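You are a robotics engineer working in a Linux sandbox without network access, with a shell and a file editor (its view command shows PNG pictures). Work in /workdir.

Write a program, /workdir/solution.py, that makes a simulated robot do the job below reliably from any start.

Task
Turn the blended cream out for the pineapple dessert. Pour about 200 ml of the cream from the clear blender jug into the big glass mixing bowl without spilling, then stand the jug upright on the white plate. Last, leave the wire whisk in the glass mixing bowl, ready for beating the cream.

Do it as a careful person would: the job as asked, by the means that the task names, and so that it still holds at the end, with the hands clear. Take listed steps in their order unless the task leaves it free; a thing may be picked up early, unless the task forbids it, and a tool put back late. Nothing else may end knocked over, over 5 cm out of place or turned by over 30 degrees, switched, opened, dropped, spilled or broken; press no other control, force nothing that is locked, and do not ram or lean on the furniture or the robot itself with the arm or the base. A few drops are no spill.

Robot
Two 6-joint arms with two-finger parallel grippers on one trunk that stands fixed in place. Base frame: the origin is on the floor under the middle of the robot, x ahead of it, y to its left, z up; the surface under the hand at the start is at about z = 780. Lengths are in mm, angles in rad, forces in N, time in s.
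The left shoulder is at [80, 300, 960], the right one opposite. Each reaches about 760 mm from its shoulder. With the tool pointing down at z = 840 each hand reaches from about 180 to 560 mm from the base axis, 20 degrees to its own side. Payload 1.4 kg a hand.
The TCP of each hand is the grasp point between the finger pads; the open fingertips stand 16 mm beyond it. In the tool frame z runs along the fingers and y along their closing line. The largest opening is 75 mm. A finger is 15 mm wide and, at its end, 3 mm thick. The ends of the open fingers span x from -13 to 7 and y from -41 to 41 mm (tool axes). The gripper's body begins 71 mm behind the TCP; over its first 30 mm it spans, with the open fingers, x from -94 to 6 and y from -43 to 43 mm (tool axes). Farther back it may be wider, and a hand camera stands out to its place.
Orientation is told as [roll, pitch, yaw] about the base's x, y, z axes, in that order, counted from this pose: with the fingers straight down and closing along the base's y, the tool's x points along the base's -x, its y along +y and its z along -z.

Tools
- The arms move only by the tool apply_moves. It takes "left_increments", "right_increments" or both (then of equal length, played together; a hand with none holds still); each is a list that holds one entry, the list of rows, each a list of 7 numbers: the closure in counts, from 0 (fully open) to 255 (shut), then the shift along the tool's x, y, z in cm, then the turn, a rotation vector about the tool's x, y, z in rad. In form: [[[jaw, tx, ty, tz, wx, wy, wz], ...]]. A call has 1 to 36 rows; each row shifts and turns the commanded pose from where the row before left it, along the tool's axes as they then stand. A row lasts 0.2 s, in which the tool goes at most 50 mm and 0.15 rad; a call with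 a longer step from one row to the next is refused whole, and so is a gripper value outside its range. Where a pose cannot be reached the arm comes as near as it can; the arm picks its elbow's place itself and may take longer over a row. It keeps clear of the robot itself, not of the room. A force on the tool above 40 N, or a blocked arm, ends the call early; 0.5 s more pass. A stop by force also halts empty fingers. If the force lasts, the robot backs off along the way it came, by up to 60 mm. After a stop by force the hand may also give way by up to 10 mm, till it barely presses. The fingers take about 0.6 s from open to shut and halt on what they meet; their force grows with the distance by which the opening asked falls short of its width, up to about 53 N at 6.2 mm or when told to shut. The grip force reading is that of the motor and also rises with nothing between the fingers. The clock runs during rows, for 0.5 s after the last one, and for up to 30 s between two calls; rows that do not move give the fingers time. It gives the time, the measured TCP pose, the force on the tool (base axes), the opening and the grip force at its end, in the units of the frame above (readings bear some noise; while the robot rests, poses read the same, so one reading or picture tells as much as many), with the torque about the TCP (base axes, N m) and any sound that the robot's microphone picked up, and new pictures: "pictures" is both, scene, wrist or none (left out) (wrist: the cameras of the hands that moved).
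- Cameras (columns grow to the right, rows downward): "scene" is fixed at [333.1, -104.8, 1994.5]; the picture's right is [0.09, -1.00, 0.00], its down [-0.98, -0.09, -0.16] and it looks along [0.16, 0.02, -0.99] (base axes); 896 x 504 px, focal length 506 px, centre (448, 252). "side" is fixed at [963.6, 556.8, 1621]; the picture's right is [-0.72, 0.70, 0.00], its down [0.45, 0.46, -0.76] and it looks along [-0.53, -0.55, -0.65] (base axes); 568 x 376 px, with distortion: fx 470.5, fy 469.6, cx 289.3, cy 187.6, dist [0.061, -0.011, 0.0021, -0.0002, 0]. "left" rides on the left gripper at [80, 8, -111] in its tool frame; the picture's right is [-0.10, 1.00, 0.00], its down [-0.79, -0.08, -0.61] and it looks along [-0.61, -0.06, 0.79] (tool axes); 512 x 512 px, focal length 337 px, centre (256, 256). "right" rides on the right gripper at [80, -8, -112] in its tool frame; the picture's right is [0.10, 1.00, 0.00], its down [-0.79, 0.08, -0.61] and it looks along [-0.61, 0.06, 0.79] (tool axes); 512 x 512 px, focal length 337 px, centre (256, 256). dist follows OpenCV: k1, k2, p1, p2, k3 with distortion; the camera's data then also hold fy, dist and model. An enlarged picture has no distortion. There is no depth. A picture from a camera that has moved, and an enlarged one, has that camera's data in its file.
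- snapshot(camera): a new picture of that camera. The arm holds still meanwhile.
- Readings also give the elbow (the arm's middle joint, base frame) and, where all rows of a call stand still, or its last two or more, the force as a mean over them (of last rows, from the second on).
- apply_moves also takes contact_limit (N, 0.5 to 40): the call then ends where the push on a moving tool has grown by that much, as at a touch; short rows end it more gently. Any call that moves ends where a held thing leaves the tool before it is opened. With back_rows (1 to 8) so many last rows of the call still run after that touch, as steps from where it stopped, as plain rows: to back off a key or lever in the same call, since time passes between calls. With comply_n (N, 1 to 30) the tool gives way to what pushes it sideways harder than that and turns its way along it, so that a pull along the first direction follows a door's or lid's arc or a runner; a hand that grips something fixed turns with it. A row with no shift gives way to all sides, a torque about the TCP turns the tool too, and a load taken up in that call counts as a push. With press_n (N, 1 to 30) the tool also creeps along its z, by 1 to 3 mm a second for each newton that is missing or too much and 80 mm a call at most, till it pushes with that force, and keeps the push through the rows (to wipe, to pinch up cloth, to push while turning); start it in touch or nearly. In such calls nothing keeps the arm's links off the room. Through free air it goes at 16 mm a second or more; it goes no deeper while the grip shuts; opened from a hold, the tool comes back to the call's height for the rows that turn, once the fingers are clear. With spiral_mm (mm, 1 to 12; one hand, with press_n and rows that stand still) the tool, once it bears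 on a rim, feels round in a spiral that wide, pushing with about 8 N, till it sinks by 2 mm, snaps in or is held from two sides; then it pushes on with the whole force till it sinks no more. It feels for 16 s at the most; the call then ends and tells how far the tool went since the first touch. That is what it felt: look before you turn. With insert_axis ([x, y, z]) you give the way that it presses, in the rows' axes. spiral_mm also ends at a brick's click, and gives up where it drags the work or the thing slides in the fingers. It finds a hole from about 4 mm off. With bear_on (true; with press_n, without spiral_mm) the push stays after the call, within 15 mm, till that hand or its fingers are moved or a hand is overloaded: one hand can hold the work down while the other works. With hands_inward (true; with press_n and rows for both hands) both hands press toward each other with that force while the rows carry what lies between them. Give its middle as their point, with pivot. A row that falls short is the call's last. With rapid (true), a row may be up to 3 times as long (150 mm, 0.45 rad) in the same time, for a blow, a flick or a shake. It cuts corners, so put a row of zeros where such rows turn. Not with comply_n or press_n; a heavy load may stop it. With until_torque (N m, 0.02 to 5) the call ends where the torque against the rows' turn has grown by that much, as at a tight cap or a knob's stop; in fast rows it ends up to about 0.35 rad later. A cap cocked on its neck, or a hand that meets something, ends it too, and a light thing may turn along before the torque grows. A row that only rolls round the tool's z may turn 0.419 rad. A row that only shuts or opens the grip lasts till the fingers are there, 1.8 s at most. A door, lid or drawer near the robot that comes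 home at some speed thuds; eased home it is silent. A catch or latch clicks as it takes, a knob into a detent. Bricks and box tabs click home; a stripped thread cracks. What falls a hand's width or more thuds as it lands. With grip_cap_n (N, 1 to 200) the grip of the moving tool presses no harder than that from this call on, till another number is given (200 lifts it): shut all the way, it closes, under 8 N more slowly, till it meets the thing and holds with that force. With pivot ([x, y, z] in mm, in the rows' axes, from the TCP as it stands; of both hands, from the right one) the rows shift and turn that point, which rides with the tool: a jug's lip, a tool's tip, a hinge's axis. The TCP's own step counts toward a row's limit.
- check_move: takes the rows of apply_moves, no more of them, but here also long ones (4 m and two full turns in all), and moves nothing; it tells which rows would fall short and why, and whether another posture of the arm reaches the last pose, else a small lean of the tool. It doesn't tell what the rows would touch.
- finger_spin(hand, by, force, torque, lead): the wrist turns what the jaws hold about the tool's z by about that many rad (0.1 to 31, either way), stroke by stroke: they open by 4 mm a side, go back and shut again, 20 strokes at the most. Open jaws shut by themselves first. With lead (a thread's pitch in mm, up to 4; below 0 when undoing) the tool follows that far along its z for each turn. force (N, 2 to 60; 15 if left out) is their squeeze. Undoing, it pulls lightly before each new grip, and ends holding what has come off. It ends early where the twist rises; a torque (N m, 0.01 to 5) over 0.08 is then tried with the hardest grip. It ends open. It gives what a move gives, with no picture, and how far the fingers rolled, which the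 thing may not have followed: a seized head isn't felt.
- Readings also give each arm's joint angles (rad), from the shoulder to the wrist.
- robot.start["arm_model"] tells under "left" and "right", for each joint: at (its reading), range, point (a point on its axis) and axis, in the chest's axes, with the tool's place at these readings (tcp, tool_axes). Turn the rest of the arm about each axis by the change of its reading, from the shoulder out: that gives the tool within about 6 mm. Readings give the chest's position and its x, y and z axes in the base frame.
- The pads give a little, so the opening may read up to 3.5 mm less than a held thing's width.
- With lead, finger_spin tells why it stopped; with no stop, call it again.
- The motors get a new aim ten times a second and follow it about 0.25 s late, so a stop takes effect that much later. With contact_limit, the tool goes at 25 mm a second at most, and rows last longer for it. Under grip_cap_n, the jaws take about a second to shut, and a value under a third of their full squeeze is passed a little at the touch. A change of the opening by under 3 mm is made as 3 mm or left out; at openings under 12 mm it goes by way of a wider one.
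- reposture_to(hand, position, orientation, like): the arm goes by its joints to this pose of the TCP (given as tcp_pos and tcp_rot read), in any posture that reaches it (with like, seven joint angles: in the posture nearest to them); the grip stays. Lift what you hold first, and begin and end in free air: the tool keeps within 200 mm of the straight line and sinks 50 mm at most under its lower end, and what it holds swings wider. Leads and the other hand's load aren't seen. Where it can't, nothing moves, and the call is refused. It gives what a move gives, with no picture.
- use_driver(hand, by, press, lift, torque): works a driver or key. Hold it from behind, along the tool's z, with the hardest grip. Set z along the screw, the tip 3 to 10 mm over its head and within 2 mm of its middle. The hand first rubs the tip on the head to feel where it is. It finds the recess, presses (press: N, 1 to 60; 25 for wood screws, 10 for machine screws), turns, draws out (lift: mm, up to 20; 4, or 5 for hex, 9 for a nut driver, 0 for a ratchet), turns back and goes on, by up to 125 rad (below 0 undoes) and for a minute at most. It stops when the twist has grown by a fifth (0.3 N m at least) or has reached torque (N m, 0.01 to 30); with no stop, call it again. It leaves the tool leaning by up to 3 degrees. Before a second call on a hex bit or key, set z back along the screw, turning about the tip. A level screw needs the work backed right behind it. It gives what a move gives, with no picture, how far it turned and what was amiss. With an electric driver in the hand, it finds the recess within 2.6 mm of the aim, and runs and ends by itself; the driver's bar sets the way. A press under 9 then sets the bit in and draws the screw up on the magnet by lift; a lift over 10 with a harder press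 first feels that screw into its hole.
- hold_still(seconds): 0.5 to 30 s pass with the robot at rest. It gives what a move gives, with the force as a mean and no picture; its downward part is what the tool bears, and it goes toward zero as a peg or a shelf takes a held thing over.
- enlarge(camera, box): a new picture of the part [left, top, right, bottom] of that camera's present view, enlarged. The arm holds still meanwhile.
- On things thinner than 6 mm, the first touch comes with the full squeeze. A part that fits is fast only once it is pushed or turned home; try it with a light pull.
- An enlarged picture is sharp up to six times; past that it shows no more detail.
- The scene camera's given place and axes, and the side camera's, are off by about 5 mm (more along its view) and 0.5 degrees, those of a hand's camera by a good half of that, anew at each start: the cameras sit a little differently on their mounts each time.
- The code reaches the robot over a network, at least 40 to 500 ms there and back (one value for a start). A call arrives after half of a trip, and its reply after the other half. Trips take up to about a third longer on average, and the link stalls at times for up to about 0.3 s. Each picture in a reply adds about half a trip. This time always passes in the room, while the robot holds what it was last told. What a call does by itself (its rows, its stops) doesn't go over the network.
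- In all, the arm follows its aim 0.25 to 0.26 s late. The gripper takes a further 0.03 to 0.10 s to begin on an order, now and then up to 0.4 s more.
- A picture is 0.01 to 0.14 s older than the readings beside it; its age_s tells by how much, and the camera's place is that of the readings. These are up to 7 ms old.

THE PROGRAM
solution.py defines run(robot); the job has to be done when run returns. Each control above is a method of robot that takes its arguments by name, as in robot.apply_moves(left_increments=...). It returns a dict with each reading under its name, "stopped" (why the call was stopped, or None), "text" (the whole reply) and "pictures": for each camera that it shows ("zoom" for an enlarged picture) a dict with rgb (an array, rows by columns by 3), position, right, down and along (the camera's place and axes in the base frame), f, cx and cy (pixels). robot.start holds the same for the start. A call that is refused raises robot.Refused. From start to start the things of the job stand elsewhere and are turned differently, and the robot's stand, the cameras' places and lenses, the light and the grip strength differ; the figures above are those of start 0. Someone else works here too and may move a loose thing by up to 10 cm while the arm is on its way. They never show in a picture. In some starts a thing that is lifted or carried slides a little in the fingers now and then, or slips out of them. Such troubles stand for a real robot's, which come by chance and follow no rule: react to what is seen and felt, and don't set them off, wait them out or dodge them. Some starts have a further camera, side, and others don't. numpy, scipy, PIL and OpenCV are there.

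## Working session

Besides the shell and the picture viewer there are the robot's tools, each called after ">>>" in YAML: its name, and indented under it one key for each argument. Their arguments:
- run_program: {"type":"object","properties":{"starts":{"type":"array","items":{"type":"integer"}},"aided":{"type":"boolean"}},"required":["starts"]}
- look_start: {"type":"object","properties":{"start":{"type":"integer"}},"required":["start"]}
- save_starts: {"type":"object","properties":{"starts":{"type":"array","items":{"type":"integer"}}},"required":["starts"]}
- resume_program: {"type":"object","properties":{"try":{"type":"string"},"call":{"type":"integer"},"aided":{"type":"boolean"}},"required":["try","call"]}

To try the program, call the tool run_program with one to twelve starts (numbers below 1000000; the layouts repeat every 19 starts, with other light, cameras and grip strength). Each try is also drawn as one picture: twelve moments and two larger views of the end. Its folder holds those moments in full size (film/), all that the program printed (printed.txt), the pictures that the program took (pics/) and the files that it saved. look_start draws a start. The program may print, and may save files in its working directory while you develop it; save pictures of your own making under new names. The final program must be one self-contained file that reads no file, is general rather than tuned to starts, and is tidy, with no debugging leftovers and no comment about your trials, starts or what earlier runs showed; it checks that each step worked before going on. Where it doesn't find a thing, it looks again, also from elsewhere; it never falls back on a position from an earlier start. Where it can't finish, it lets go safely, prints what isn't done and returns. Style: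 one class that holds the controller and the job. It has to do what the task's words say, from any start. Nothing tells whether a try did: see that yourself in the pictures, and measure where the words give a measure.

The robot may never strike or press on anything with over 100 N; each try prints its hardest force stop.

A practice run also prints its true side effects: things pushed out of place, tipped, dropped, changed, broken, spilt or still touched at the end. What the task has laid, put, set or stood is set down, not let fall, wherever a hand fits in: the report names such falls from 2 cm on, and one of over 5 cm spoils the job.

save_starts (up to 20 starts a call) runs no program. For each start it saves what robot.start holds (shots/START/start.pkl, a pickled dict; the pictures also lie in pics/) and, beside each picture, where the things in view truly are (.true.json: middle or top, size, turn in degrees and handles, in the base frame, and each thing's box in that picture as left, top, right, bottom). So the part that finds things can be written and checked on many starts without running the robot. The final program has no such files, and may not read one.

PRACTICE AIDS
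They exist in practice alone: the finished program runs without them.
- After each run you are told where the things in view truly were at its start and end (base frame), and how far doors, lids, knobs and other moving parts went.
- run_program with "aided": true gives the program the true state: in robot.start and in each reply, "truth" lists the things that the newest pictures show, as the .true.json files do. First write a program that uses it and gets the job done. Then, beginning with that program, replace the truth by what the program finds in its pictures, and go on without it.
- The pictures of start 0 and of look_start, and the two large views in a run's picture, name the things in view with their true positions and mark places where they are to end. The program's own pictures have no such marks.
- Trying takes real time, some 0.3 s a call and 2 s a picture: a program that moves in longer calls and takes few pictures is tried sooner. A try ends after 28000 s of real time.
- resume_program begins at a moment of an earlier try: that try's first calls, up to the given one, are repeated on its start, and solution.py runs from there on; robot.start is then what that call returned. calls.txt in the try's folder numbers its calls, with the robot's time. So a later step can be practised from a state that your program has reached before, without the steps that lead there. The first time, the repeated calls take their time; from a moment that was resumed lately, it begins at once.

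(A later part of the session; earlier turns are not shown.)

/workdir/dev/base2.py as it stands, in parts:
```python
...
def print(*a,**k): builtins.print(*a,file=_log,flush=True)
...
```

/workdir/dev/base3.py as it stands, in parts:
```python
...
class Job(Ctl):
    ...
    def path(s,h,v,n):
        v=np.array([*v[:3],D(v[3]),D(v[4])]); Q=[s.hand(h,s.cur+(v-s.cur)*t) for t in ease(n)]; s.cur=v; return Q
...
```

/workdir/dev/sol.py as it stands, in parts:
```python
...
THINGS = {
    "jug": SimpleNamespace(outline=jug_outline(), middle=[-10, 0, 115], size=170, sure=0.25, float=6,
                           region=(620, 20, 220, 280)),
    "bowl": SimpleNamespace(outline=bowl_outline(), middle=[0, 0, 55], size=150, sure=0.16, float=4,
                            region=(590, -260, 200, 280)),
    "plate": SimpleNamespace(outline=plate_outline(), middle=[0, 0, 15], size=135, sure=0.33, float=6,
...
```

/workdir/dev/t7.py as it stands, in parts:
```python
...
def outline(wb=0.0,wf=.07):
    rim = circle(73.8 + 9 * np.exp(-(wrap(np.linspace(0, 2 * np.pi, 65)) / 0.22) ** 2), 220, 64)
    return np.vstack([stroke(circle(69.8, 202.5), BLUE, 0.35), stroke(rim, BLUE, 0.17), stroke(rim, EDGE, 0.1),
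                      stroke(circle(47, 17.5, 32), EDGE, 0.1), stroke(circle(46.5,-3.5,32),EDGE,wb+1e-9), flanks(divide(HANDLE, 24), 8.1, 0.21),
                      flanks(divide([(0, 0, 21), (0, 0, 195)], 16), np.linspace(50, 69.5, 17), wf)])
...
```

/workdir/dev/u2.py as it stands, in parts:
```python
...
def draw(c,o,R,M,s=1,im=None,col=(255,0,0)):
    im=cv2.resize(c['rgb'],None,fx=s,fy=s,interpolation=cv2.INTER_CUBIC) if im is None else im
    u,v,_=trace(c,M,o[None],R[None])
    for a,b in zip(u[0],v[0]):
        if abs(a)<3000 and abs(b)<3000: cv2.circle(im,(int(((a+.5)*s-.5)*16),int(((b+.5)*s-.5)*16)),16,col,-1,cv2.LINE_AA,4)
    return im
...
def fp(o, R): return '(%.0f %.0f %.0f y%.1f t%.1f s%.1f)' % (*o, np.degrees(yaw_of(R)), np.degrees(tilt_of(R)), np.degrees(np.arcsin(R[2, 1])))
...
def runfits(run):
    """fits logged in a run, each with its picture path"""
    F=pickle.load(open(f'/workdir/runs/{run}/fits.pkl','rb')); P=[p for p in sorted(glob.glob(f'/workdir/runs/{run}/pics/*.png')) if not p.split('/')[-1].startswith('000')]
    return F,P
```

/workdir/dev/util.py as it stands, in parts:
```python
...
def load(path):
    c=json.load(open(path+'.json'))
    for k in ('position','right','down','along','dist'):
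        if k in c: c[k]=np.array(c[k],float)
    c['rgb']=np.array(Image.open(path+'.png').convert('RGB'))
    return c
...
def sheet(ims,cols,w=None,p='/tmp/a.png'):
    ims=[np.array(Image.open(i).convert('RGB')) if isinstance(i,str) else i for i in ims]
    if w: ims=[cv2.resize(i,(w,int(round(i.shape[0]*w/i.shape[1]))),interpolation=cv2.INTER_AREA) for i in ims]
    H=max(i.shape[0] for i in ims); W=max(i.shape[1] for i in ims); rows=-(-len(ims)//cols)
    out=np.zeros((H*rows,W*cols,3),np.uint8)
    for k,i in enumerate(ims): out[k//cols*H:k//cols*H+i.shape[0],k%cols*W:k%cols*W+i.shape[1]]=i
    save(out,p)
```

View /workdir/runs/029_start2/film.png

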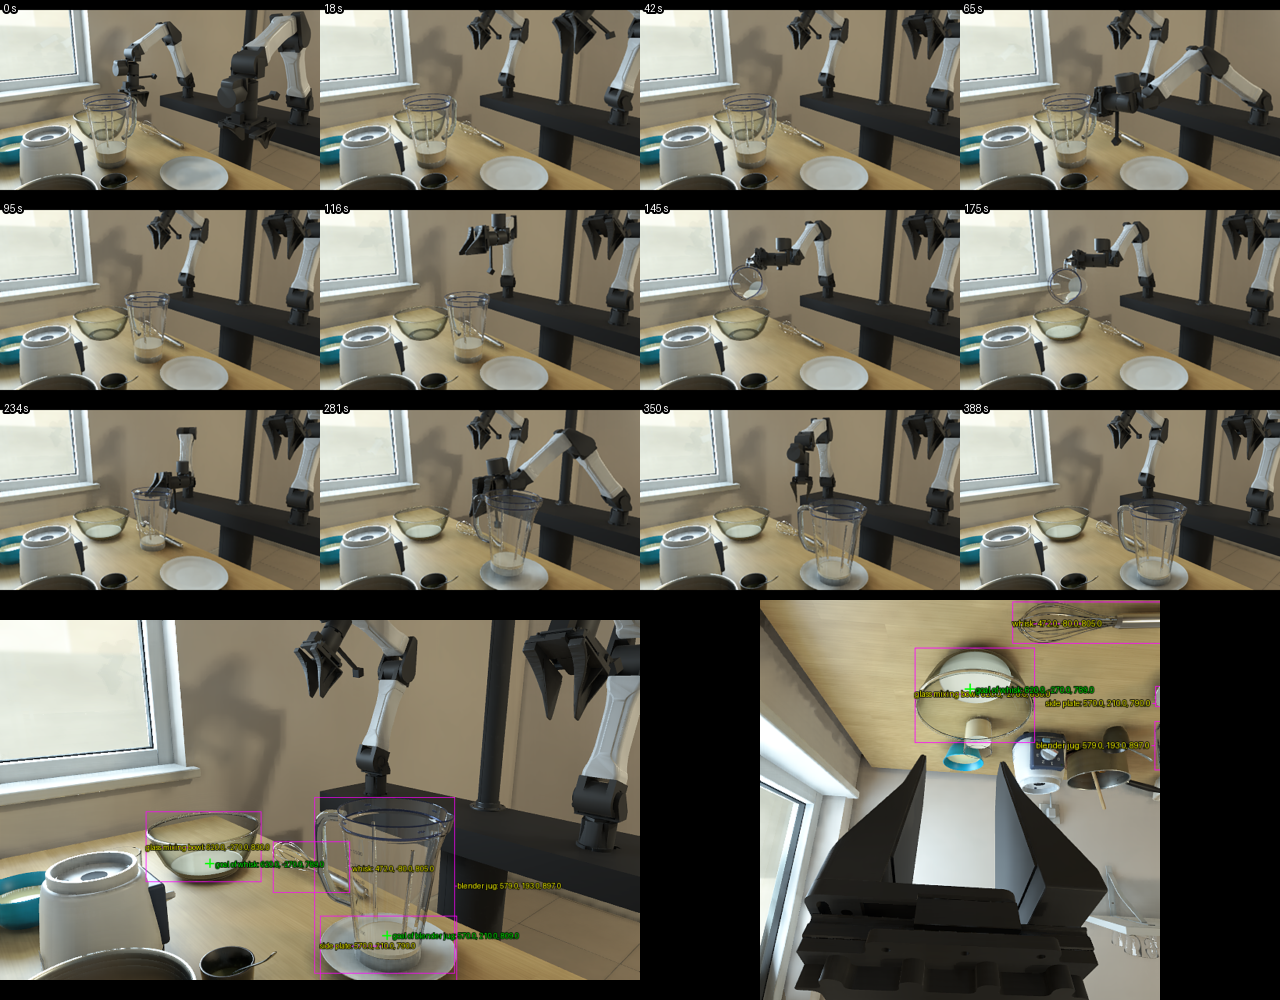

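```bash
cd /workdir/runs; grep -E "whisk|set_down|take_jug|turn_jug|swapp" 029_start2/log.txt | head -40 | cut -c1-170; echo; grep -A40 "] place_whisk" 029_start10/log.txt | cut -c1-170
```

```text
    [24|30s] search whisk
      [27] fit whisk f337 (443 -81 790 y-89.4 t-6.7 s-7.5) 0.446 d [-17. -61.  -9.] [-14.4   3.8 -88.2]
      [28] fit whisk f1331 (461 -80 800 y-86.5 t-4.3 s-0.1) 0.250 d [-1. 18.  0.] [ 0.1 -0.1  2.9]
      [29] fit whisk f703 (448 -95 790 y-89.2 t-4.3 s-0.0) 0.361 d [-12. -75.  -9.] [ -6.6  -0.1 -89. ]
      [30] fit whisk f1342 (464 -74 799 y-89.7 t-4.0 s-0.0) 0.282 d [-21.  16.   1.] [-0.1  0.2 -0.4]
    [30|42s] take_jug left HANDLE_GRIPS1
    [40|65s] set_down [600 25 810 y90.0 t0.0]
    [56] fit whisk f1310 (472 -69 799 y-92.8 t-3.6 s-0.1) 0.245 d [-5.  8.  0.] [-0.3  0.6 -3.1]
    [56|95s] search whisk
      [59] fit whisk f337 (447 -80 788 y-87.4 t-6.9 s1.2) 0.451 d [-14. -60. -11.] [ -7.5  -3.1 -87.1]
      [60] fit whisk f1326 (470 -73 799 y-93.1 t-4.1 s-0.1) 0.248 d [-6. 23.  0.] [-0.5  0.1 -5.6]
      [61] fit whisk f703 (439 -321 797 y-119.2 t-4.1 s-0.0) 0.382 d [ -21. -301.   -1.] [  -8.6    0.1 -118.9]
      [62] fit whisk f1573 (434 -332 799 y-119.5 t-4.3 s-0.2) 0.363 d [12.  0. -2.] [-0.2 -0.1 -0.3]
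    [62|104s] take_jug right HANDLE_GRIPS1
    [108|214s] set_down [500 -50 810 y80.0 t0.0]
    [124] fit whisk f1588 (400 -316 799 y-121.0 t-3.9 s-0.5) 0.202 d [  2. -37.  -1.] [-0.6  0.3 -1.4]
    [124|244s] search whisk
      [127] fit whisk f337 (448 -82 793 y-86.8 t-5.7 s-1.1) 0.428 d [-12. -62.  -6.] [ -8.3  -0.4 -86.4]
      [128] fit whisk f1326 (472 -61 799 y-87.2 t-4.7 s0.3) 0.257 d [-20.  25.   1.] [ 0.3 -0.5 -0.4]
    [128|253s] take_jug left HANDLE_GRIPS1
  [138|274s] set_down [581 222 817 y100.0 t0.0]
[152|304s] place_whisk
  [153|304s] take_whisk
    [154] fit whisk f1289 (477 -77 799 y-87.1 t-3.6 s0.3) 0.237 d [16.  4. -1.] [0.3 0.6 0.1]
    [154|304s] search whisk
      [157] fit whisk f337 (458 -76 784 y-83.5 t-4.7 s0.5) 0.433 d [ -3. -56. -16.] [ -6.   -0.7 -83.3]
      [158] fit whisk f1315 (474 -71 799 y-83.3 t-4.6 s-0.1) 0.232 d [-3. 16. -0.] [-0.  -0.4  0.2]
      [159] fit whisk f703 (379 -165 806 y-130.7 t-4.5 s-0.1) 0.319 d [ -81. -145.   13.] [ -10.    -0.  -130.3]
      [160] fit whisk f1468 (376 -167 800 y-130.1 t-3.9 s-0.0) 0.286 d [ 4. -0. -0.] [0.  0.3 0.5]
    [160|313s] plan_whisk
      plan_whisk -> (right, WHISK_GRIPS5, bowl_goal)
      [163] fit whisk f337 (376 -155 817 y-128.1 t-5.1 s-0.8) 0.040 d [-9. -8.  7.] [-0.7 -0.9  2.1]
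  !! RAISED the whisk has been moved
[165|329s] place_whisk
  [166|329s] take_whisk
    [167] fit whisk f1468 (374 -170 800 y-130.2 t-4.1 s0.1) 0.282 d [ 3. -0.  0.] [ 0.1  0.  -0.1]
    [167|329s] plan_whisk
      plan_whisk -> (right, WHISK_GRIPS5, bowl_goal)
      [170] fit whisk f337 (380 -163 816 y-124.7 t-3.1 s-1.0) 0.049 d [-8.  0.  7.] [-0.6  1.1  5.5]
  !! RAISED the whisk has been moved

[81|155s] place_whisk
  [82] fit bowl f2705 (586 -186 778 y1.6 t-0.3 s0.8) 0.279 d [  4. -11.  -2.] [ 0.8 -0.3  1. ]
  [82|155s] take_whisk
    [83] fit whisk f1818 (359 35 800 y-95.1 t-4.2 s-0.1) 0.336 d [-1.  0.  0.] [-0.1 -0.  -0.1]
    [83|155s] plan_whisk
      plan_whisk -> (right, WHISK_GRIPS5, bowl_goal)
    [83|155s] reach_for right WHISK_GRIPS5
      [84] right at [366.  96. 938.] err [ 1. -2.  7.] [ 0.4 -0.3 -0.6] lag 7 gap 40.0 F [0.3, -0.4, 1.1]
      [85] right at [367. 100. 902.] err [ 2. -1.  0.] [-0.2  0.1 -0.5] lag 3 gap 40.0 F [7.0, 7.9, 2.9]
      [86] fit whisk f337 (382 29 779 y-92.3 t-14.3 s0.6) 0.158 d [  2.  23. -31.] [  1.1 -10.1   2.6]
      [87] right at [384. 108. 812.] err [-1. -0.  5.] [-0.2 -0.1 -0.3] lag 5 gap 40.0 F [-3.9, -4.9, -0.2]
      [88] fit whisk f337 (381 30 761 y-92.4 t-4.6 s0.1) 0.026 d [-3. -1. -1.] [ 0.1 -0.4 -0. ]
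      [89] right at [382.  92. 845.] err [ -2.  -2. -10.] [-1.3  0.6 -0.3] lag 10 gap 40.0 F [-1.0, 1.9, -2.0]
      [90] right at [384.  91. 891.] err [-0.  1. -3.] [-0.7  0.  -0.3] lag 3 gap 40.0 F [-0.9, -2.2, -2.3]
      reach_for -> False
  !! RAISED the whisk has been moved
[91|177s] place_whisk
  [92] fit bowl f2726 (586 -186 778 y0.7 t-0.1 s0.5) 0.293 d [ 0. -0. -2.] [ 0.5 -0.1 -0.9]
  [92|177s] take_whisk
    [93] fit whisk f1818 (360 34 800 y-94.8 t-4.1 s-0.0) 0.220 d [ 2.  1. -0.] [-0.   0.1  0.3]
    [93|177s] search whisk
      [96] fit whisk f337 (466 7 798 y-93.1 t-6.8 s-4.0) 0.404 d [ 6. 27. -2.] [-12.    1.3 -92.3]
      [97] fit whisk f1896 (466 -38 800 y-85.2 t-4.7 s-0.3) 0.247 d [45.  2. -3.] [ 0.3 -0.5  7.9]
      [98] fit whisk f1077 (360 -264 798 y-95.2 t-4.1 s-0.0) 0.260 d [-100. -244.    6.] [ -6.9   0.1 -94.9]
      [99] fit whisk f2167 (358 -297 800 y-95.0 t-4.2 s-0.0) 0.236 d [34.  2. -2.] [-0.   0.   0.2]
      [100] fit whisk f642 (455 -25 801 y-84.7 t-4.4 s0.1) 0.333 d [-5. -5.  1.] [ -6.3  -0.2 -84.5]
      [101] fit whisk f1928 (466 -38 800 y-85.2 t-4.7 s0.0) 0.256 d [14. 10. -1.] [ 0.  -0.5 -0.5]
      search -> (466 -38 800 y-85.2 t-4.7 s0.0) 0.256
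    [101|184s] plan_whisk
      plan_whisk -> (right, WHISK_GRIPS13, bowl_goal)
    [101|184s] reach_for right WHISK_GRIPS13
      [102] right at [434.  18. 932.] err [ 0. -4.  4.] [ 0.1  0.1 -0.5] lag 6 gap 40.0 F [-7.1, -7.6, -2.6]
      [103] right at [439.  25. 908.] err [ 3. -1.  9.] [ 0.6 -0.5 -0.3] lag 9 gap 40.0 F [0.8, -0.4, 1.9]
      [104] fit whisk f337 (443 -1 782 y-88.7 t-7.0 s-2.8) 0.283 d [-41. -19. -24.] [-3.1 -2.7 -3.2]
      [105] right at [429.  79. 826.] err [ 0. -0.  5.] [0.6 0.1 0.3] lag 5 gap 40.0 F [-0.7, -0.9, 1.0]
      [106] fit whisk f337 (443 4 779 y-88.2 t-3.7 s0.1) 0.251 d [-5.  1.  1.] [0.1 0.5 0.5]
      [107] right at [433.  89. 806.] err [-2. -4. 10.] [-0.7  0.2 -0.5] lag 14 gap 40.0 F [-6.1, -7.5, 4.3]
      [108] right at [434.  90. 804.] err [ -6. -10.  28.] [-2.   1.1 -0.5] lag 41 gap 40.3 F [-6.9, -9.4, 13.1]
      reach_for -> True
    [109] right at [436.  97. 803.] err [-3. -3. 27.] [-0.8  0.  -1. ] lag 38 gap 19.8 F [-7.5, -7.7, 12.0]
  [110] right at [420.  85. 856.] err [ -9.  -2. -19.] [-1.   3.1 -1. ] lag 21 gap 19.4 F [-1.2, 0.2, -3.5]
  [112] right at [615. -56. 974.] err [-13.   2. -43.] [-1.7  6.8  0.7] lag 8 gap 19.4 F [1.4, 2.3, 1.6]
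  [113] fit bowl f2726 (587 -184 778 y1.6 t-0.1 s0.4) 0.284 d [ 1.  2. -2.] [ 0.4 -0.1  0.9]
  [113|221s] lay_whisk [604.95, -135.47, 863.67] <3x3>
    [114] right at [633. -50. 967.] err [0. 6. 2.] [1.1 0.5 0.2] lag 7 gap 19.4 F [12.3, 5.5, 4.8]
    [115] right at [631. -50. 967.] err [-1.  6.  2.] [ 1.2 -0.   0.2] lag 11 gap 19.4 F [4.9, 3.5, 2.7]
    [116] fit whisk f2065 (624 -139 916 y-107.9 t29.3 s-1.2) 0.133 d [-4. 19.  1.] [-2.1  2.4  1.3]
    [117] right at [632. -44. 958.] err [-0. 13. 12.] [ 2.2 -1.4  1.2] lag 23 gap 19.4 F [7.3, 5.1, 3.2]
    [118] right at [636. -31. 934.] err [ 3. 26. 32.] [ 4.  -4.3  2.8] lag 45 gap 19.4 F [2.5, 5.7, 5.0]
    [118|232s] let_go right WHISK_GRIPS13
      [119] right at [635. -28. 934.] err [-0.  3.  0.] [ 0.5 -0.4  0.3] lag 8 gap 19.4 F [-0.2, 1.9, 0.3]
      [120] right at [636. -30. 933.] err [-0.  1. -0.] [ 0.2 -0.4  0.2] lag 6 gap 39.6 F [2.6, 1.6, 1.0]
      [121] right at [626. -44. 938.] err [ 1.  2. -8.] [-0.2  0.7 -0.3] lag 9 gap 39.6 F [8.1, 3.7, 0.8]
      [122] right at [611. -62. 952.] err [-1.  3. -9.] [-0.3  1.  -0.2] lag 10 gap 39.6 F [-1.2, 0.1, -1.6]
      [123] right at [590. -96. 984.] err [ 3.  2. -5.] [-0.1  0.2 -0.3] lag 6 gap 39.6 F [5.5, 1.4, 0.8]
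  [126] fit whisk f2090 (607 -136 863 y-117.0 t27.5 s4.3) 0.265 d [ 0.  3. -1.] [ 7.   0.3 -4.2]
CHECKPOINT place_whisk call 126
```

```bash
cd /workdir/runs; grep -E "turn_jug|take_jug|set_down|fit jug f[0-9]{4}|RAISED|reach_for ->" 029_start7/log.txt | head -70 | cut -c1-150; cat /workdir/shots/2/pics/000_scene.true.json | head -c 1800
```

```text
  [6] fit jug f1972 (636 6 779 y-174.9 t-0.1 s0.3) 0.518 d [-0.  3. -1.] [ 0.3 -0.1 -0.9]
    [7] fit jug f1983 (636 7 780 y-175.0 t-0.0 s0.3) 0.523 d [-0. -1. -0.] [ 0.3 -0.  -0.1]
    [18] fit jug f1983 (636 7 779 y-175.0 t-0.0 s0.3) 0.522 d [-0.  0. -1.] [ 0.3 -0.   0. ]
    [30|55s] turn_jug left RIM_GRIPS4 -0.96
        [32] fit jug f1983 (637 6 779 y-175.2 t0.0 s0.2) 0.518 d [-0.  0. -1.] [ 0.2  0.  -0.2]
        reach_for -> True
    [48] fit jug f1994 (676 18 780 y129.8 t0.3 s0.1) 0.419 d [-17. -38.   0.] [ 0.1  0.3 -0.2]
    [51|102s] turn_jug left RIM_GRIPS26 -0.52
        [53] fit jug f1994 (676 19 780 y129.5 t0.2 s0.0) 0.444 d [ 0. -1. -0.] [ 0.   0.2 -0.3]
        reach_for -> True
    [69] fit jug f1994 (672 25 780 y103.7 t0.3 s-0.1) 0.453 d [7. 2. 0.] [-0.1  0.3  3.9]
    [72|148s] turn_jug left RIM_GRIPS24 -0.26
        [74] fit jug f1983 (672 24 780 y103.9 t0.4 s-0.1) 0.457 d [-1. -0. -0.] [-0.1  0.4  0.2]
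        reach_for -> True
    [90] fit jug f1983 (695 33 780 y83.8 t0.2 s-0.2) 0.454 d [  8. -23.   0.] [-0.1  0.2 -5. ]
    [93|193s] take_jug right HANDLE_GRIPS1
        [95] fit jug f1983 (695 33 780 y83.8 t0.2 s-0.1) 0.468 d [-0.  0.  0.] [-0.1  0.2 -0. ]
        reach_for -> True
      [103] fit jug f1983 (696 31 780 y83.7 t1.0 s-0.1) 0.436 d [-1. -0.  0.] [-0.1  1.  -0.1]
  [105] fit jug f2358 (456 -410 914 y44.1 t56.1 s-2.1) 0.428 d [-10.   2.  12.] [-0.3 -1.2 -2.3]
    [108] fit jug f2358 (447 -424 906 y44.6 t64.3 s0.0) 0.448 d [ 3.  0. -8.] [ 0.4  0.7 -0.2]
    [110] fit jug f2358 (451 -421 914 y44.9 t64.7 s-0.0) 0.455 d [ 0. -1. -2.] [ 0.1 -0.1 -0.1]
    [112] fit jug f2358 (451 -419 921 y44.9 t67.0 s-0.5) 0.452 d [-0.  0.  1.] [-0.1 -0.  -0.5]
    [114] fit jug f2342 (451 -423 924 y44.9 t69.9 s0.1) 0.430 d [ 0. -2. -2.] [0.1 0.5 0.1]
    [116] fit jug f2342 (450 -422 930 y44.8 t71.6 s0.4) 0.428 d [ 0. -0. -2.] [ 0.3 -0.   0.3]
    [118] fit jug f2358 (450 -423 936 y45.0 t74.5 s1.2) 0.432 d [-1. -2. -3.] [0.3 0.5 1.1]
    [120] fit jug f2358 (451 -420 941 y44.1 t75.2 s-2.0) 0.430 d [-3.  1.  0.] [ 0.3  0.5 -2.1]
  [124] fit jug f2374 (460 -414 897 y45.1 t57.6 s-0.6) 0.436 d [ 5. -2.  4.] [-0.5  0.3 -0.5]
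    [127] fit jug f2342 (442 -417 931 y41.4 t70.3 s-2.1) 0.430 d [-3.  5. -6.] [ 2.7 -0.9 -3.2]
    [129] fit jug f2342 (451 -417 934 y44.7 t72.7 s0.5) 0.430 d [-1. -0.  0.] [0.4 0.3 0.4]
    [131] fit jug f2342 (450 -417 940 y44.7 t75.4 s-0.1) 0.439 d [-3. -0. -1.] [ 0.2  0.8 -0.2]
    [133] fit jug f2342 (450 -415 943 y44.6 t76.3 s-0.8) 0.432 d [-3.  1.  0.] [ 0.2  0.7 -0.9]
  [137] fit jug f2358 (460 -410 898 y45.8 t58.5 s0.3) 0.452 d [ 4. -2.  4.] [-0.5  1.2  0.6]
    [137|316s] set_down [575 0 810 y70.0 t0.0]
      [139] fit jug f1960 (568 -12 813 y69.8 t0.3 s2.4) 0.446 d [-13.   2.   3.] [ 2.4  0.3 -0.2]
      [141] fit jug f1960 (571 -0 807 y70.1 t-0.1 s0.5) 0.469 d [-2.  4. -3.] [ 0.5 -0.1  0.4]
      [143] fit jug f1960 (575 4 813 y70.2 t-0.6 s-0.2) 0.464 d [4. 1. 3.] [-0.2 -0.6  0.1]
      [145] fit jug f1960 (575 4 811 y70.1 t-0.2 s-0.1) 0.463 d [4. 1. 1.] [-0.1 -0.2 -0.1]
    [154] fit jug f1972 (580 -2 778 y68.7 t0.2 s-0.3) 0.480 d [ 0. -5. -2.] [-0.3  0.2 -1.4]
    [161|366s] take_jug left HANDLE_GRIPS1
        [163] fit jug f1983 (579 -0 779 y68.8 t0.3 s-0.3) 0.476 d [ 1.  1. -1.] [-0.3  0.3  0.1]
        reach_for -> True
      [171] fit jug f1983 (579 -1 780 y72.9 t1.0 s-0.2) 0.442 d [1. 1. 0.] [-0.3  1.   4.2]
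  [171|395s] set_down [636 249 817 y120.0 t0.0]
    [173] fit jug f1654 (642 248 831 y118.0 t1.8 s-1.5) 0.459 d [-4. -5. 14.] [-1.4  1.9 -2.1]
    [175] fit jug f1654 (636 251 817 y118.5 t0.3 s-0.3) 0.471 d [ 2. -1. -0.] [-0.3  0.3  0.5]
  [184] fit jug f1670 (639 251 787 y118.2 t0.3 s-0.1) 0.488 d [ 1. -3.  0.] [-0.1  0.3 -0.3]
      reach_for -> True
  [212] fit jug f1678 (639 249 786 y118.0 t0.2 s-0.1) 0.482 d [-1.  0.  6.] [-0.1  0.2 -0.1]
  [214] fit jug f1670 (639 251 787 y118.1 t0.3 s-0.1) 0.488 d [ 1. -0.  7.] [-0.1  0.3  0.1]
  [223] fit jug f1041 (636 230 769 y116.7 t-1.2 s1.2) 0.487 d [ 1. -2. -1.] [ 0.1 -0.2 -0.7]
{"time_s": 0.0, "things": [{"name": "blender jug", "centre": [688.0, -39.0, 891.0], "size": [207.0, 150.0, 221.0], "yaw": 9.0, "tilt": 0, "foot_top_z": [780.0, 1001.0], "handles": [[598.0, -54.0, 935.0]], "box": [232, 234, 383, 446]}, {"name": "glass mixing bowl", "centre": [620.0, -270.0, 830.0], "size": [230.0, 230.0, 101.0], "yaw": -90.0, "tilt": 0, "foot_top_z": [780.0, 881.0], "box": [204, 277, 365, 363]}, {"name": "side plate", "centre": [570.0, 210.0, 790.0], "size": [200.0, 197.0, 20.0], "yaw": -90.0, "tilt": 0, "foot_top_z": [780.0, 800.0], "box": [448, 409, 639, 504]}, {"name": "whisk", "centre": [460.0, -80.0, 807.0], "size": [289.0, 56.0, 53.0], "yaw": -90.0, "tilt": 0, "foot_top_z": [780.0, 833.0], "handles": [[458.0, 0.0, 794.0]], "box": [387, 310, 518, 389]}, {"name": "filler cap", "centre": [765.0, 450.0, 801.0], "size": [74.0, 74.0, 41.0], "yaw": -70.0, "tilt": 0, "foot_top_z": [781.0, 822.0]}, {"name": "blender lid", "centre": [765.0, 450.0, 792.0], "size": [158.0, 154.0, 24.0], "yaw": -70.0, "tilt": 0, "foot_top_z": [780.0, 803.0]}, {"name": "drinking glass", "centre": [808.0, -240.0, 826.0], "size": [79.0, 79.0, 92.0], "yaw": -90.0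, "tilt": 0, "foot_top_z": [780.0, 872.0], "box": [144, 317, 199, 346]}, {"name": "teaspoon", "centre": [792.0, 174.0, 834.0], "size": [140.0, 29.0, 14.0], "yaw": -75.0, "tilt": 45, "foot_top_z": [778.0, 889.0], "handles": [[788.0, 187.0, 847.0]], "box": [323, 464, 388, 498]}, {"name": "small black cup", "centre": [798.0, 145.0, 808.0], "size": [69.0, 69.0, 56.0], "yaw": -90.0, "tilt": 0, "foot_top_z": [780.0, 836.0], "box": [279, 456, 357, 504]}]}
```

```bash
cd /workdir/dev; ls ../runs/029_start1/pics | head -40 | tr '\n' ' '; cat > /tmp/v.py <<'E'
exec(open('u2.py').read())
ims=[]
for run in ['029_start0','029_start1','029_start2','029_start7','029_start9','029_start10']:
    F,P=runfits(run)
    P=[p for p in P]
    print(run,len(F),len(P))
    for f in F:
        if f[1]=='whisk' and f[9]['f']<340 and f[4][0]>100:
            # find picture by camera position
            for p in P:
                c=json.load(open(p[:-4]+'.json'))
                if np.allclose(c['position'],f[9]['position'],atol=.06) and abs(c['f']-f[9]['f'])<.1:
                    c=load(p[:-4]); ims.append(draw(c,f[5],f[6],THINGS['whisk'].outline[::5])); print(run,f[0],fp(f[5],f[6]),round(f[7],3),f[8]['centre']); break
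            if run not in('029_start1',) or len(ims)>=4: break
sheet(ims[:9],3,430)
E
python /tmp/v.py
```

```text
000_left.json 000_left.png 000_right.json 000_right.png 000_scene.json 000_scene.png 000_side.json 000_side.png 006_zoom.json 006_zoom.png 007_zoom.json 007_zoom.png 009_zoom.json 009_zoom.png 011_left.json 011_left.png 012_left.json 012_left.png 014_zoom.json 014_zoom.png 018_right.json 018_right.png 019_right.json 019_right.png 020_zoom.json 020_zoom.png 022_zoom.json 022_zoom.png 025_right.json 025_right.png 027_zoom.json 027_zoom.png 029_zoom.json 029_zoom.png 030_zoom.json 030_zoom.png 033_right.json 033_right.png 035_zoom.json 035_zoom.png Traceback (most recent call last):
  File "/tmp/v.py", line 1, in <module>
    exec(open('u2.py').read())
    ~~~~^^^^^^^^^^^^^^^^^^^^^^
  File "<string>", line 2, in <module>
ModuleNotFoundError: No module named 'util'
```

View /tmp/a.png

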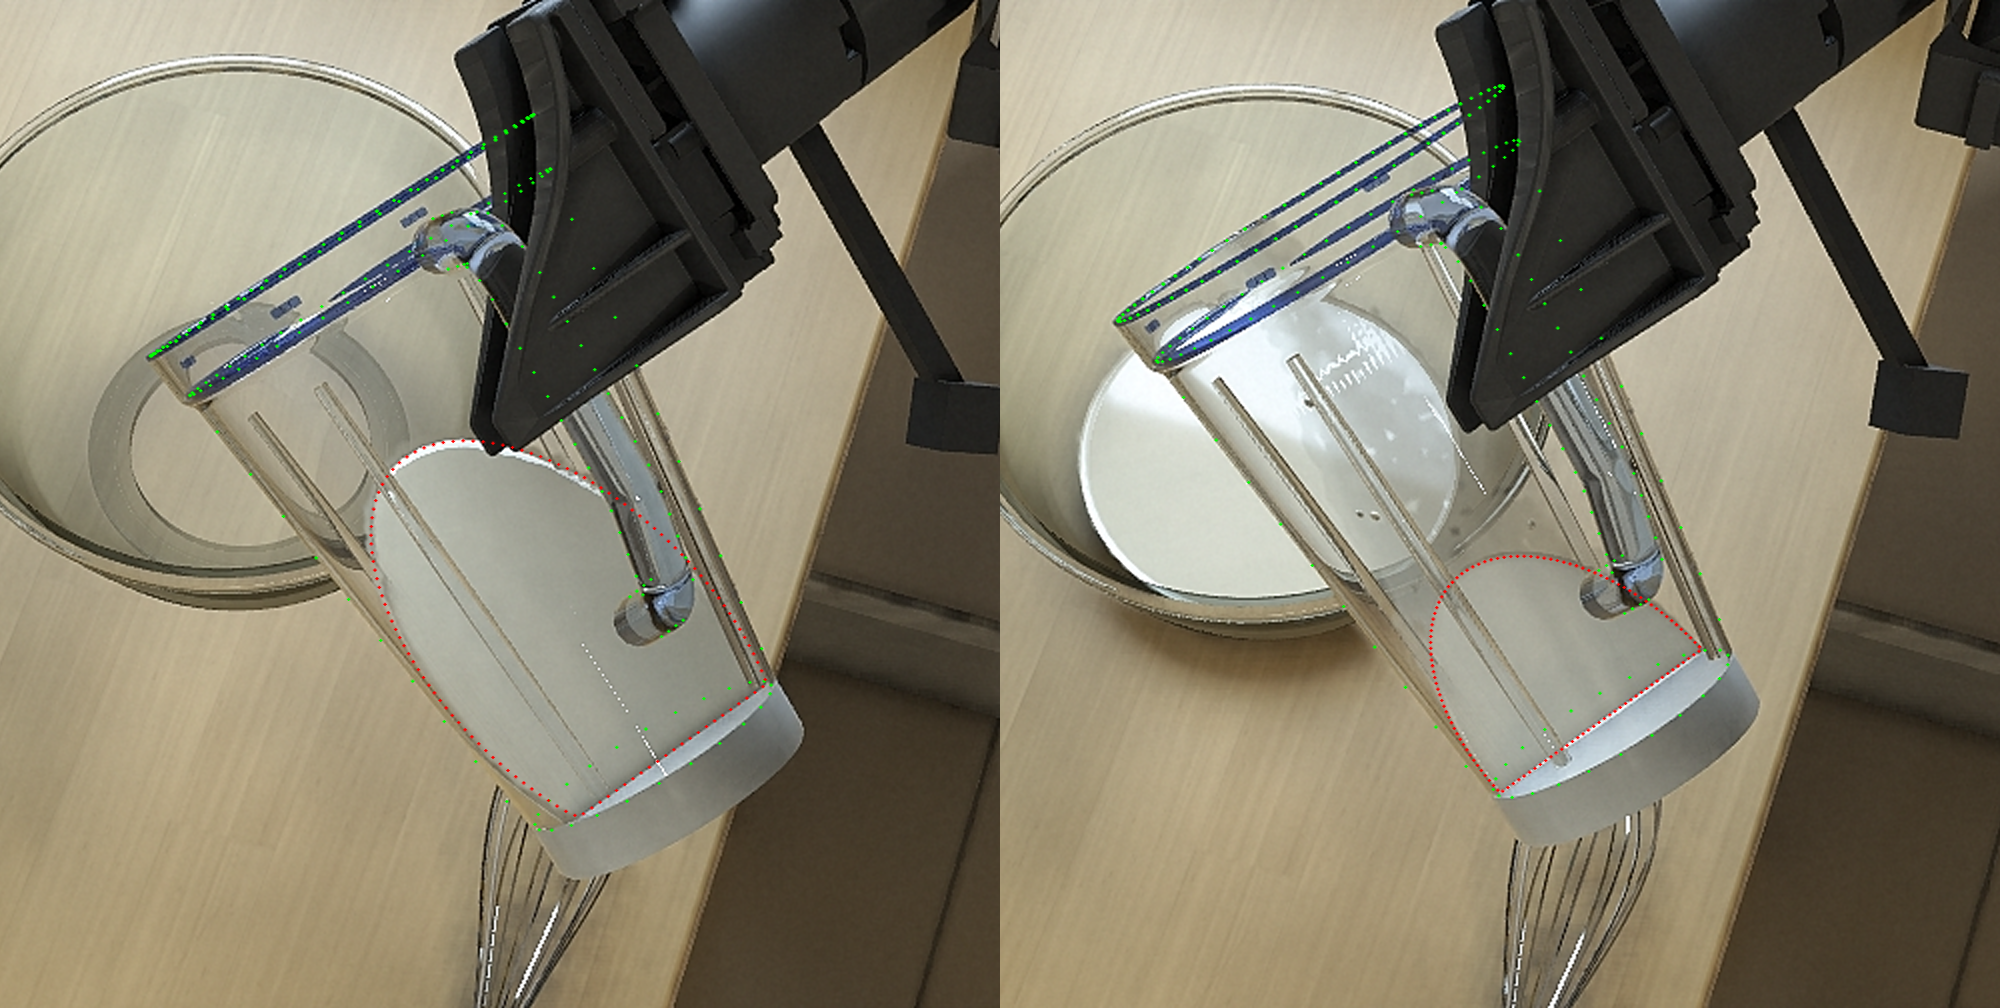

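```bash
cd /workdir/dev; cat >> u2.py <<'E'
def fitpics(run):
    """(fit tuple, picture path) for each logged fit"""
    F,P=runfits(run); C=[json.load(open(p[:-4]+'.json')) for p in P]; out=[]; k=0
    for f in F:
        for j in range(k,len(P)):
            c=C[j]
            if np.allclose(c['position'],f[9]['position'],atol=.06) and abs(c['f']-f[9]['f'])<.1 and abs(c['cx']-f[9]['cx'])<.1 and abs(c['cy']-f[9]['cy'])<.1:
                out.append((f,P[j])); k=j+1; break
    return out
E
cat > v.py <<'E'
exec(open('u2.py').read())
ims=[]
for run in ['029_start0','029_start1','029_start2','029_start7','029_start9','029_start10']:
    n=0
    for f,p in fitpics(run):
        if f[1]=='whisk' and f[9]['f']<340 and f[4][0]>100:
            c=load(p[:-4]); ims.append(draw(c,f[5],f[6],THINGS['whisk'].outline[::5])); print(run,f[0],p[-16:],fp(f[5],f[6]),round(f[7],3),f[8]['centre']); n+=1
            if run not in('029_start1',) or n>=4: break
sheet(ims[:9],3,430)
E
python v.py
```

```text
029_start0 27 cs/033_right.png (361 -49 811 y-93.2 t-2.6 s1.3) 0.434 [372.0, -78.0, 807.0]
029_start1 27 cs/033_right.png (417 -56 809 y84.7 t1.4 s1.3) 0.441 [446.0, -65.0, 807.0]
029_start1 35 cs/043_right.png (279 269 796 y73.6 t-5.5 s2.2) 0.328 [446.0, -65.0, 807.0]
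029_start1 39 cs/048_right.png (429 -51 802 y87.4 t-2.2 s1.5) 0.454 [446.0, -65.0, 807.0]
029_start1 43 ics/054_left.png (491 -119 799 y98.0 t-6.9 s-0.7) 0.405 [446.0, -65.0, 807.0]
029_start2 27 cs/032_right.png (443 -81 790 y-89.4 t-6.7 s-7.5) 0.446 [460.0, -80.0, 807.0]
029_start7 27 cs/034_right.png (339 320 797 y-109.4 t-5.1 s-3.0) 0.466 [445.0, -45.0, 807.0]
029_start9 27 cs/033_right.png (464 27 803 y-106.6 t-7.5 s-1.6) 0.473 [483.0, 53.0, 807.0]
029_start10 27 cs/033_right.png (410 -23 791 y-95.0 t-6.2 s0.4) 0.429 [392.0, -41.0, 807.0]
```

View /tmp/a.png

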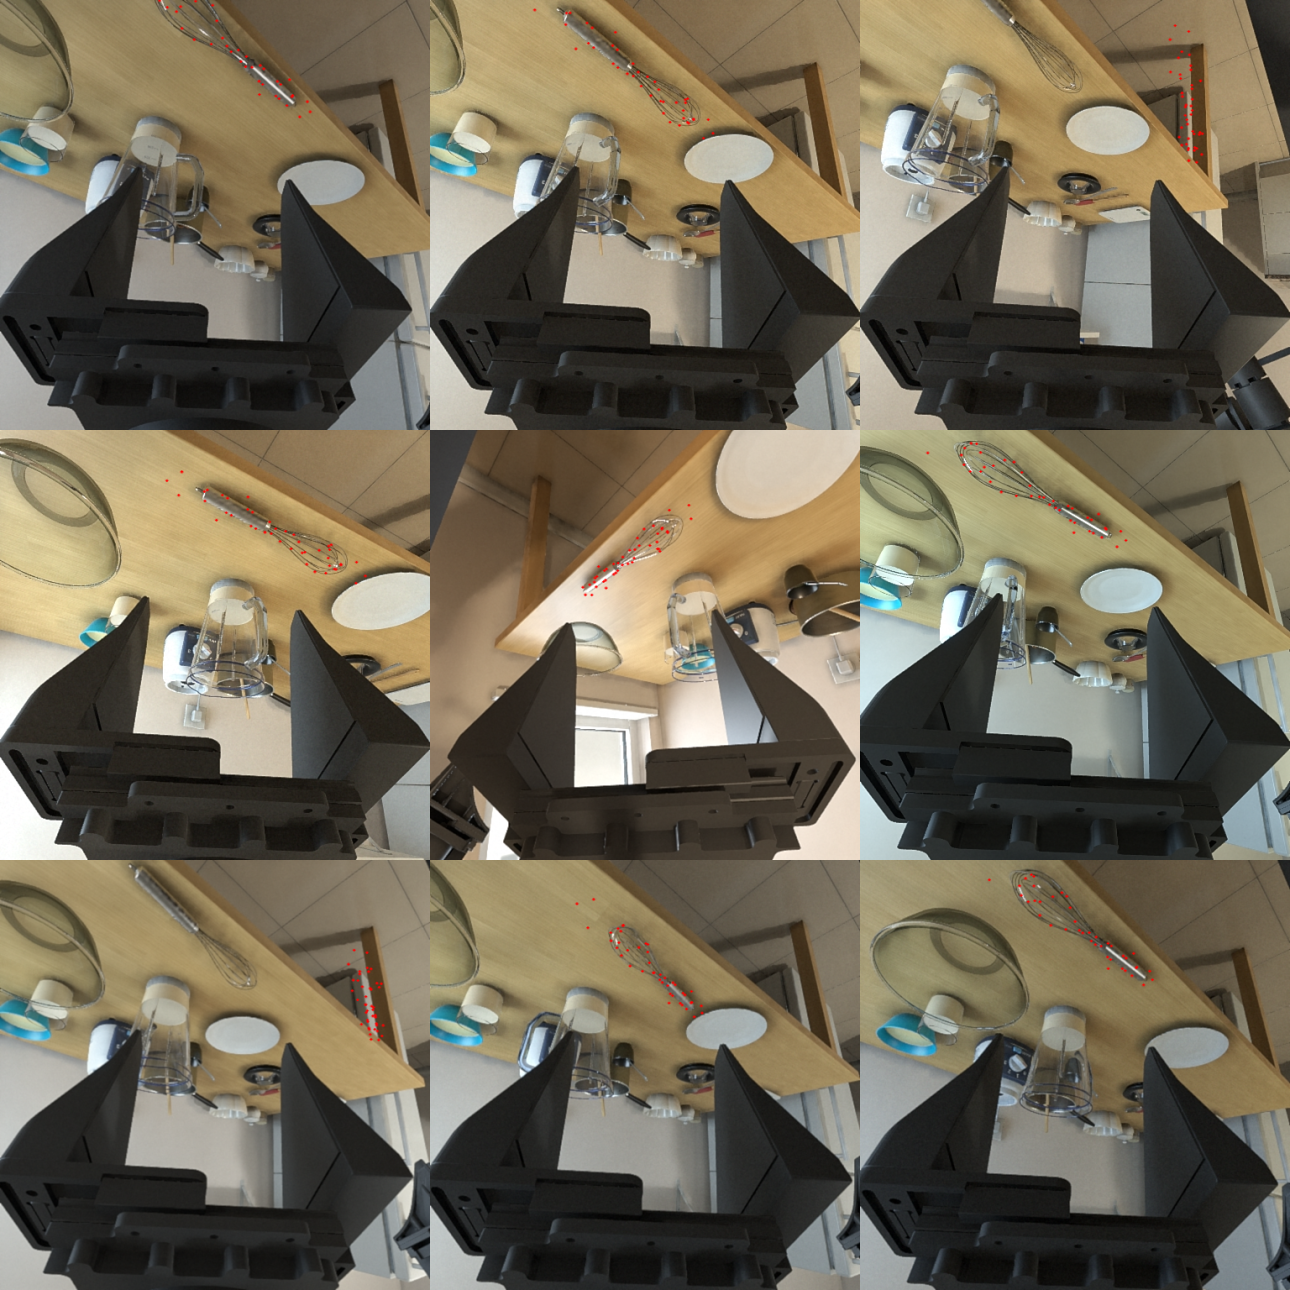

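```bash
cd /workdir/dev; cat > v.py <<'E'
exec(open('u2.py').read())
import os
rows=[]
for run in sorted(os.listdir('../runs')):
    if not os.path.exists(f'../runs/{run}/fits.pkl'): continue
    try: L=fitpics(run)
    except Exception as e: print(run,'x',e); continue
    for f,p in L:
        if f[1]=='whisk': rows.append((run,f,p))
print(len(rows))
pickle.dump(rows,open('whiskfits.pkl','wb'))
import collections
print(collections.Counter((r,('hand' if f[9]['f']<340 else 'fix')+('S' if f[4][0]>100 else '')) for r,f,p in rows))
ims=[]
for run,n in (('029_start10',101),('029_start10',104),('029_start10',106),('029_start1',40),('029_start2',30),('029_start10',83)):
    f,p=[(f,p) for r,f,p in rows if r==run and f[0]==n][0]
    c=load(p[:-4]); print(c['rgb'].shape); ims.append(cv2.resize(draw(c,f[5],f[6],THINGS['whisk'].outline,s=1.25),(640,640)))
sheet(ims,3)
E
python v.py
```

```text
024_start5 x tuple index out of range
025_start5 x tuple index out of range
026_start5 x tuple index out of range
027_start5 x tuple index out of range
028_start5 x tuple index out of range
132
Counter({('029_start1', 'fix'): 30, ('029_start1', 'handS'): 20, ('029_start2', 'fix'): 14, ('029_start1', 'fixS'): 10, ('029_start7', 'fix'): 9, ('029_start10', 'fix'): 8, ('029_start9', 'fix'): 6, ('029_start2', 'hand'): 5, ('029_start0', 'fix'): 4, ('029_start10', 'hand'): 4, ('029_start2', 'handS'): 4, ('029_start2', 'fixS'): 3, ('029_start0', 'hand'): 2, ('029_start10', 'handS'): 2, ('029_start10', 'fixS'): 2, ('029_start7', 'hand'): 2, ('029_start9', 'handS'): 2, ('029_start9', 'hand'): 2, ('029_start0', 'handS'): 1, ('029_start7', 'handS'): 1, ('029_start7', 'fixS'): 1})
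(504, 896, 3)
(512, 512, 3)
(512, 512, 3)
(504, 896, 3)
(504, 896, 3)
(504, 896, 3)
```

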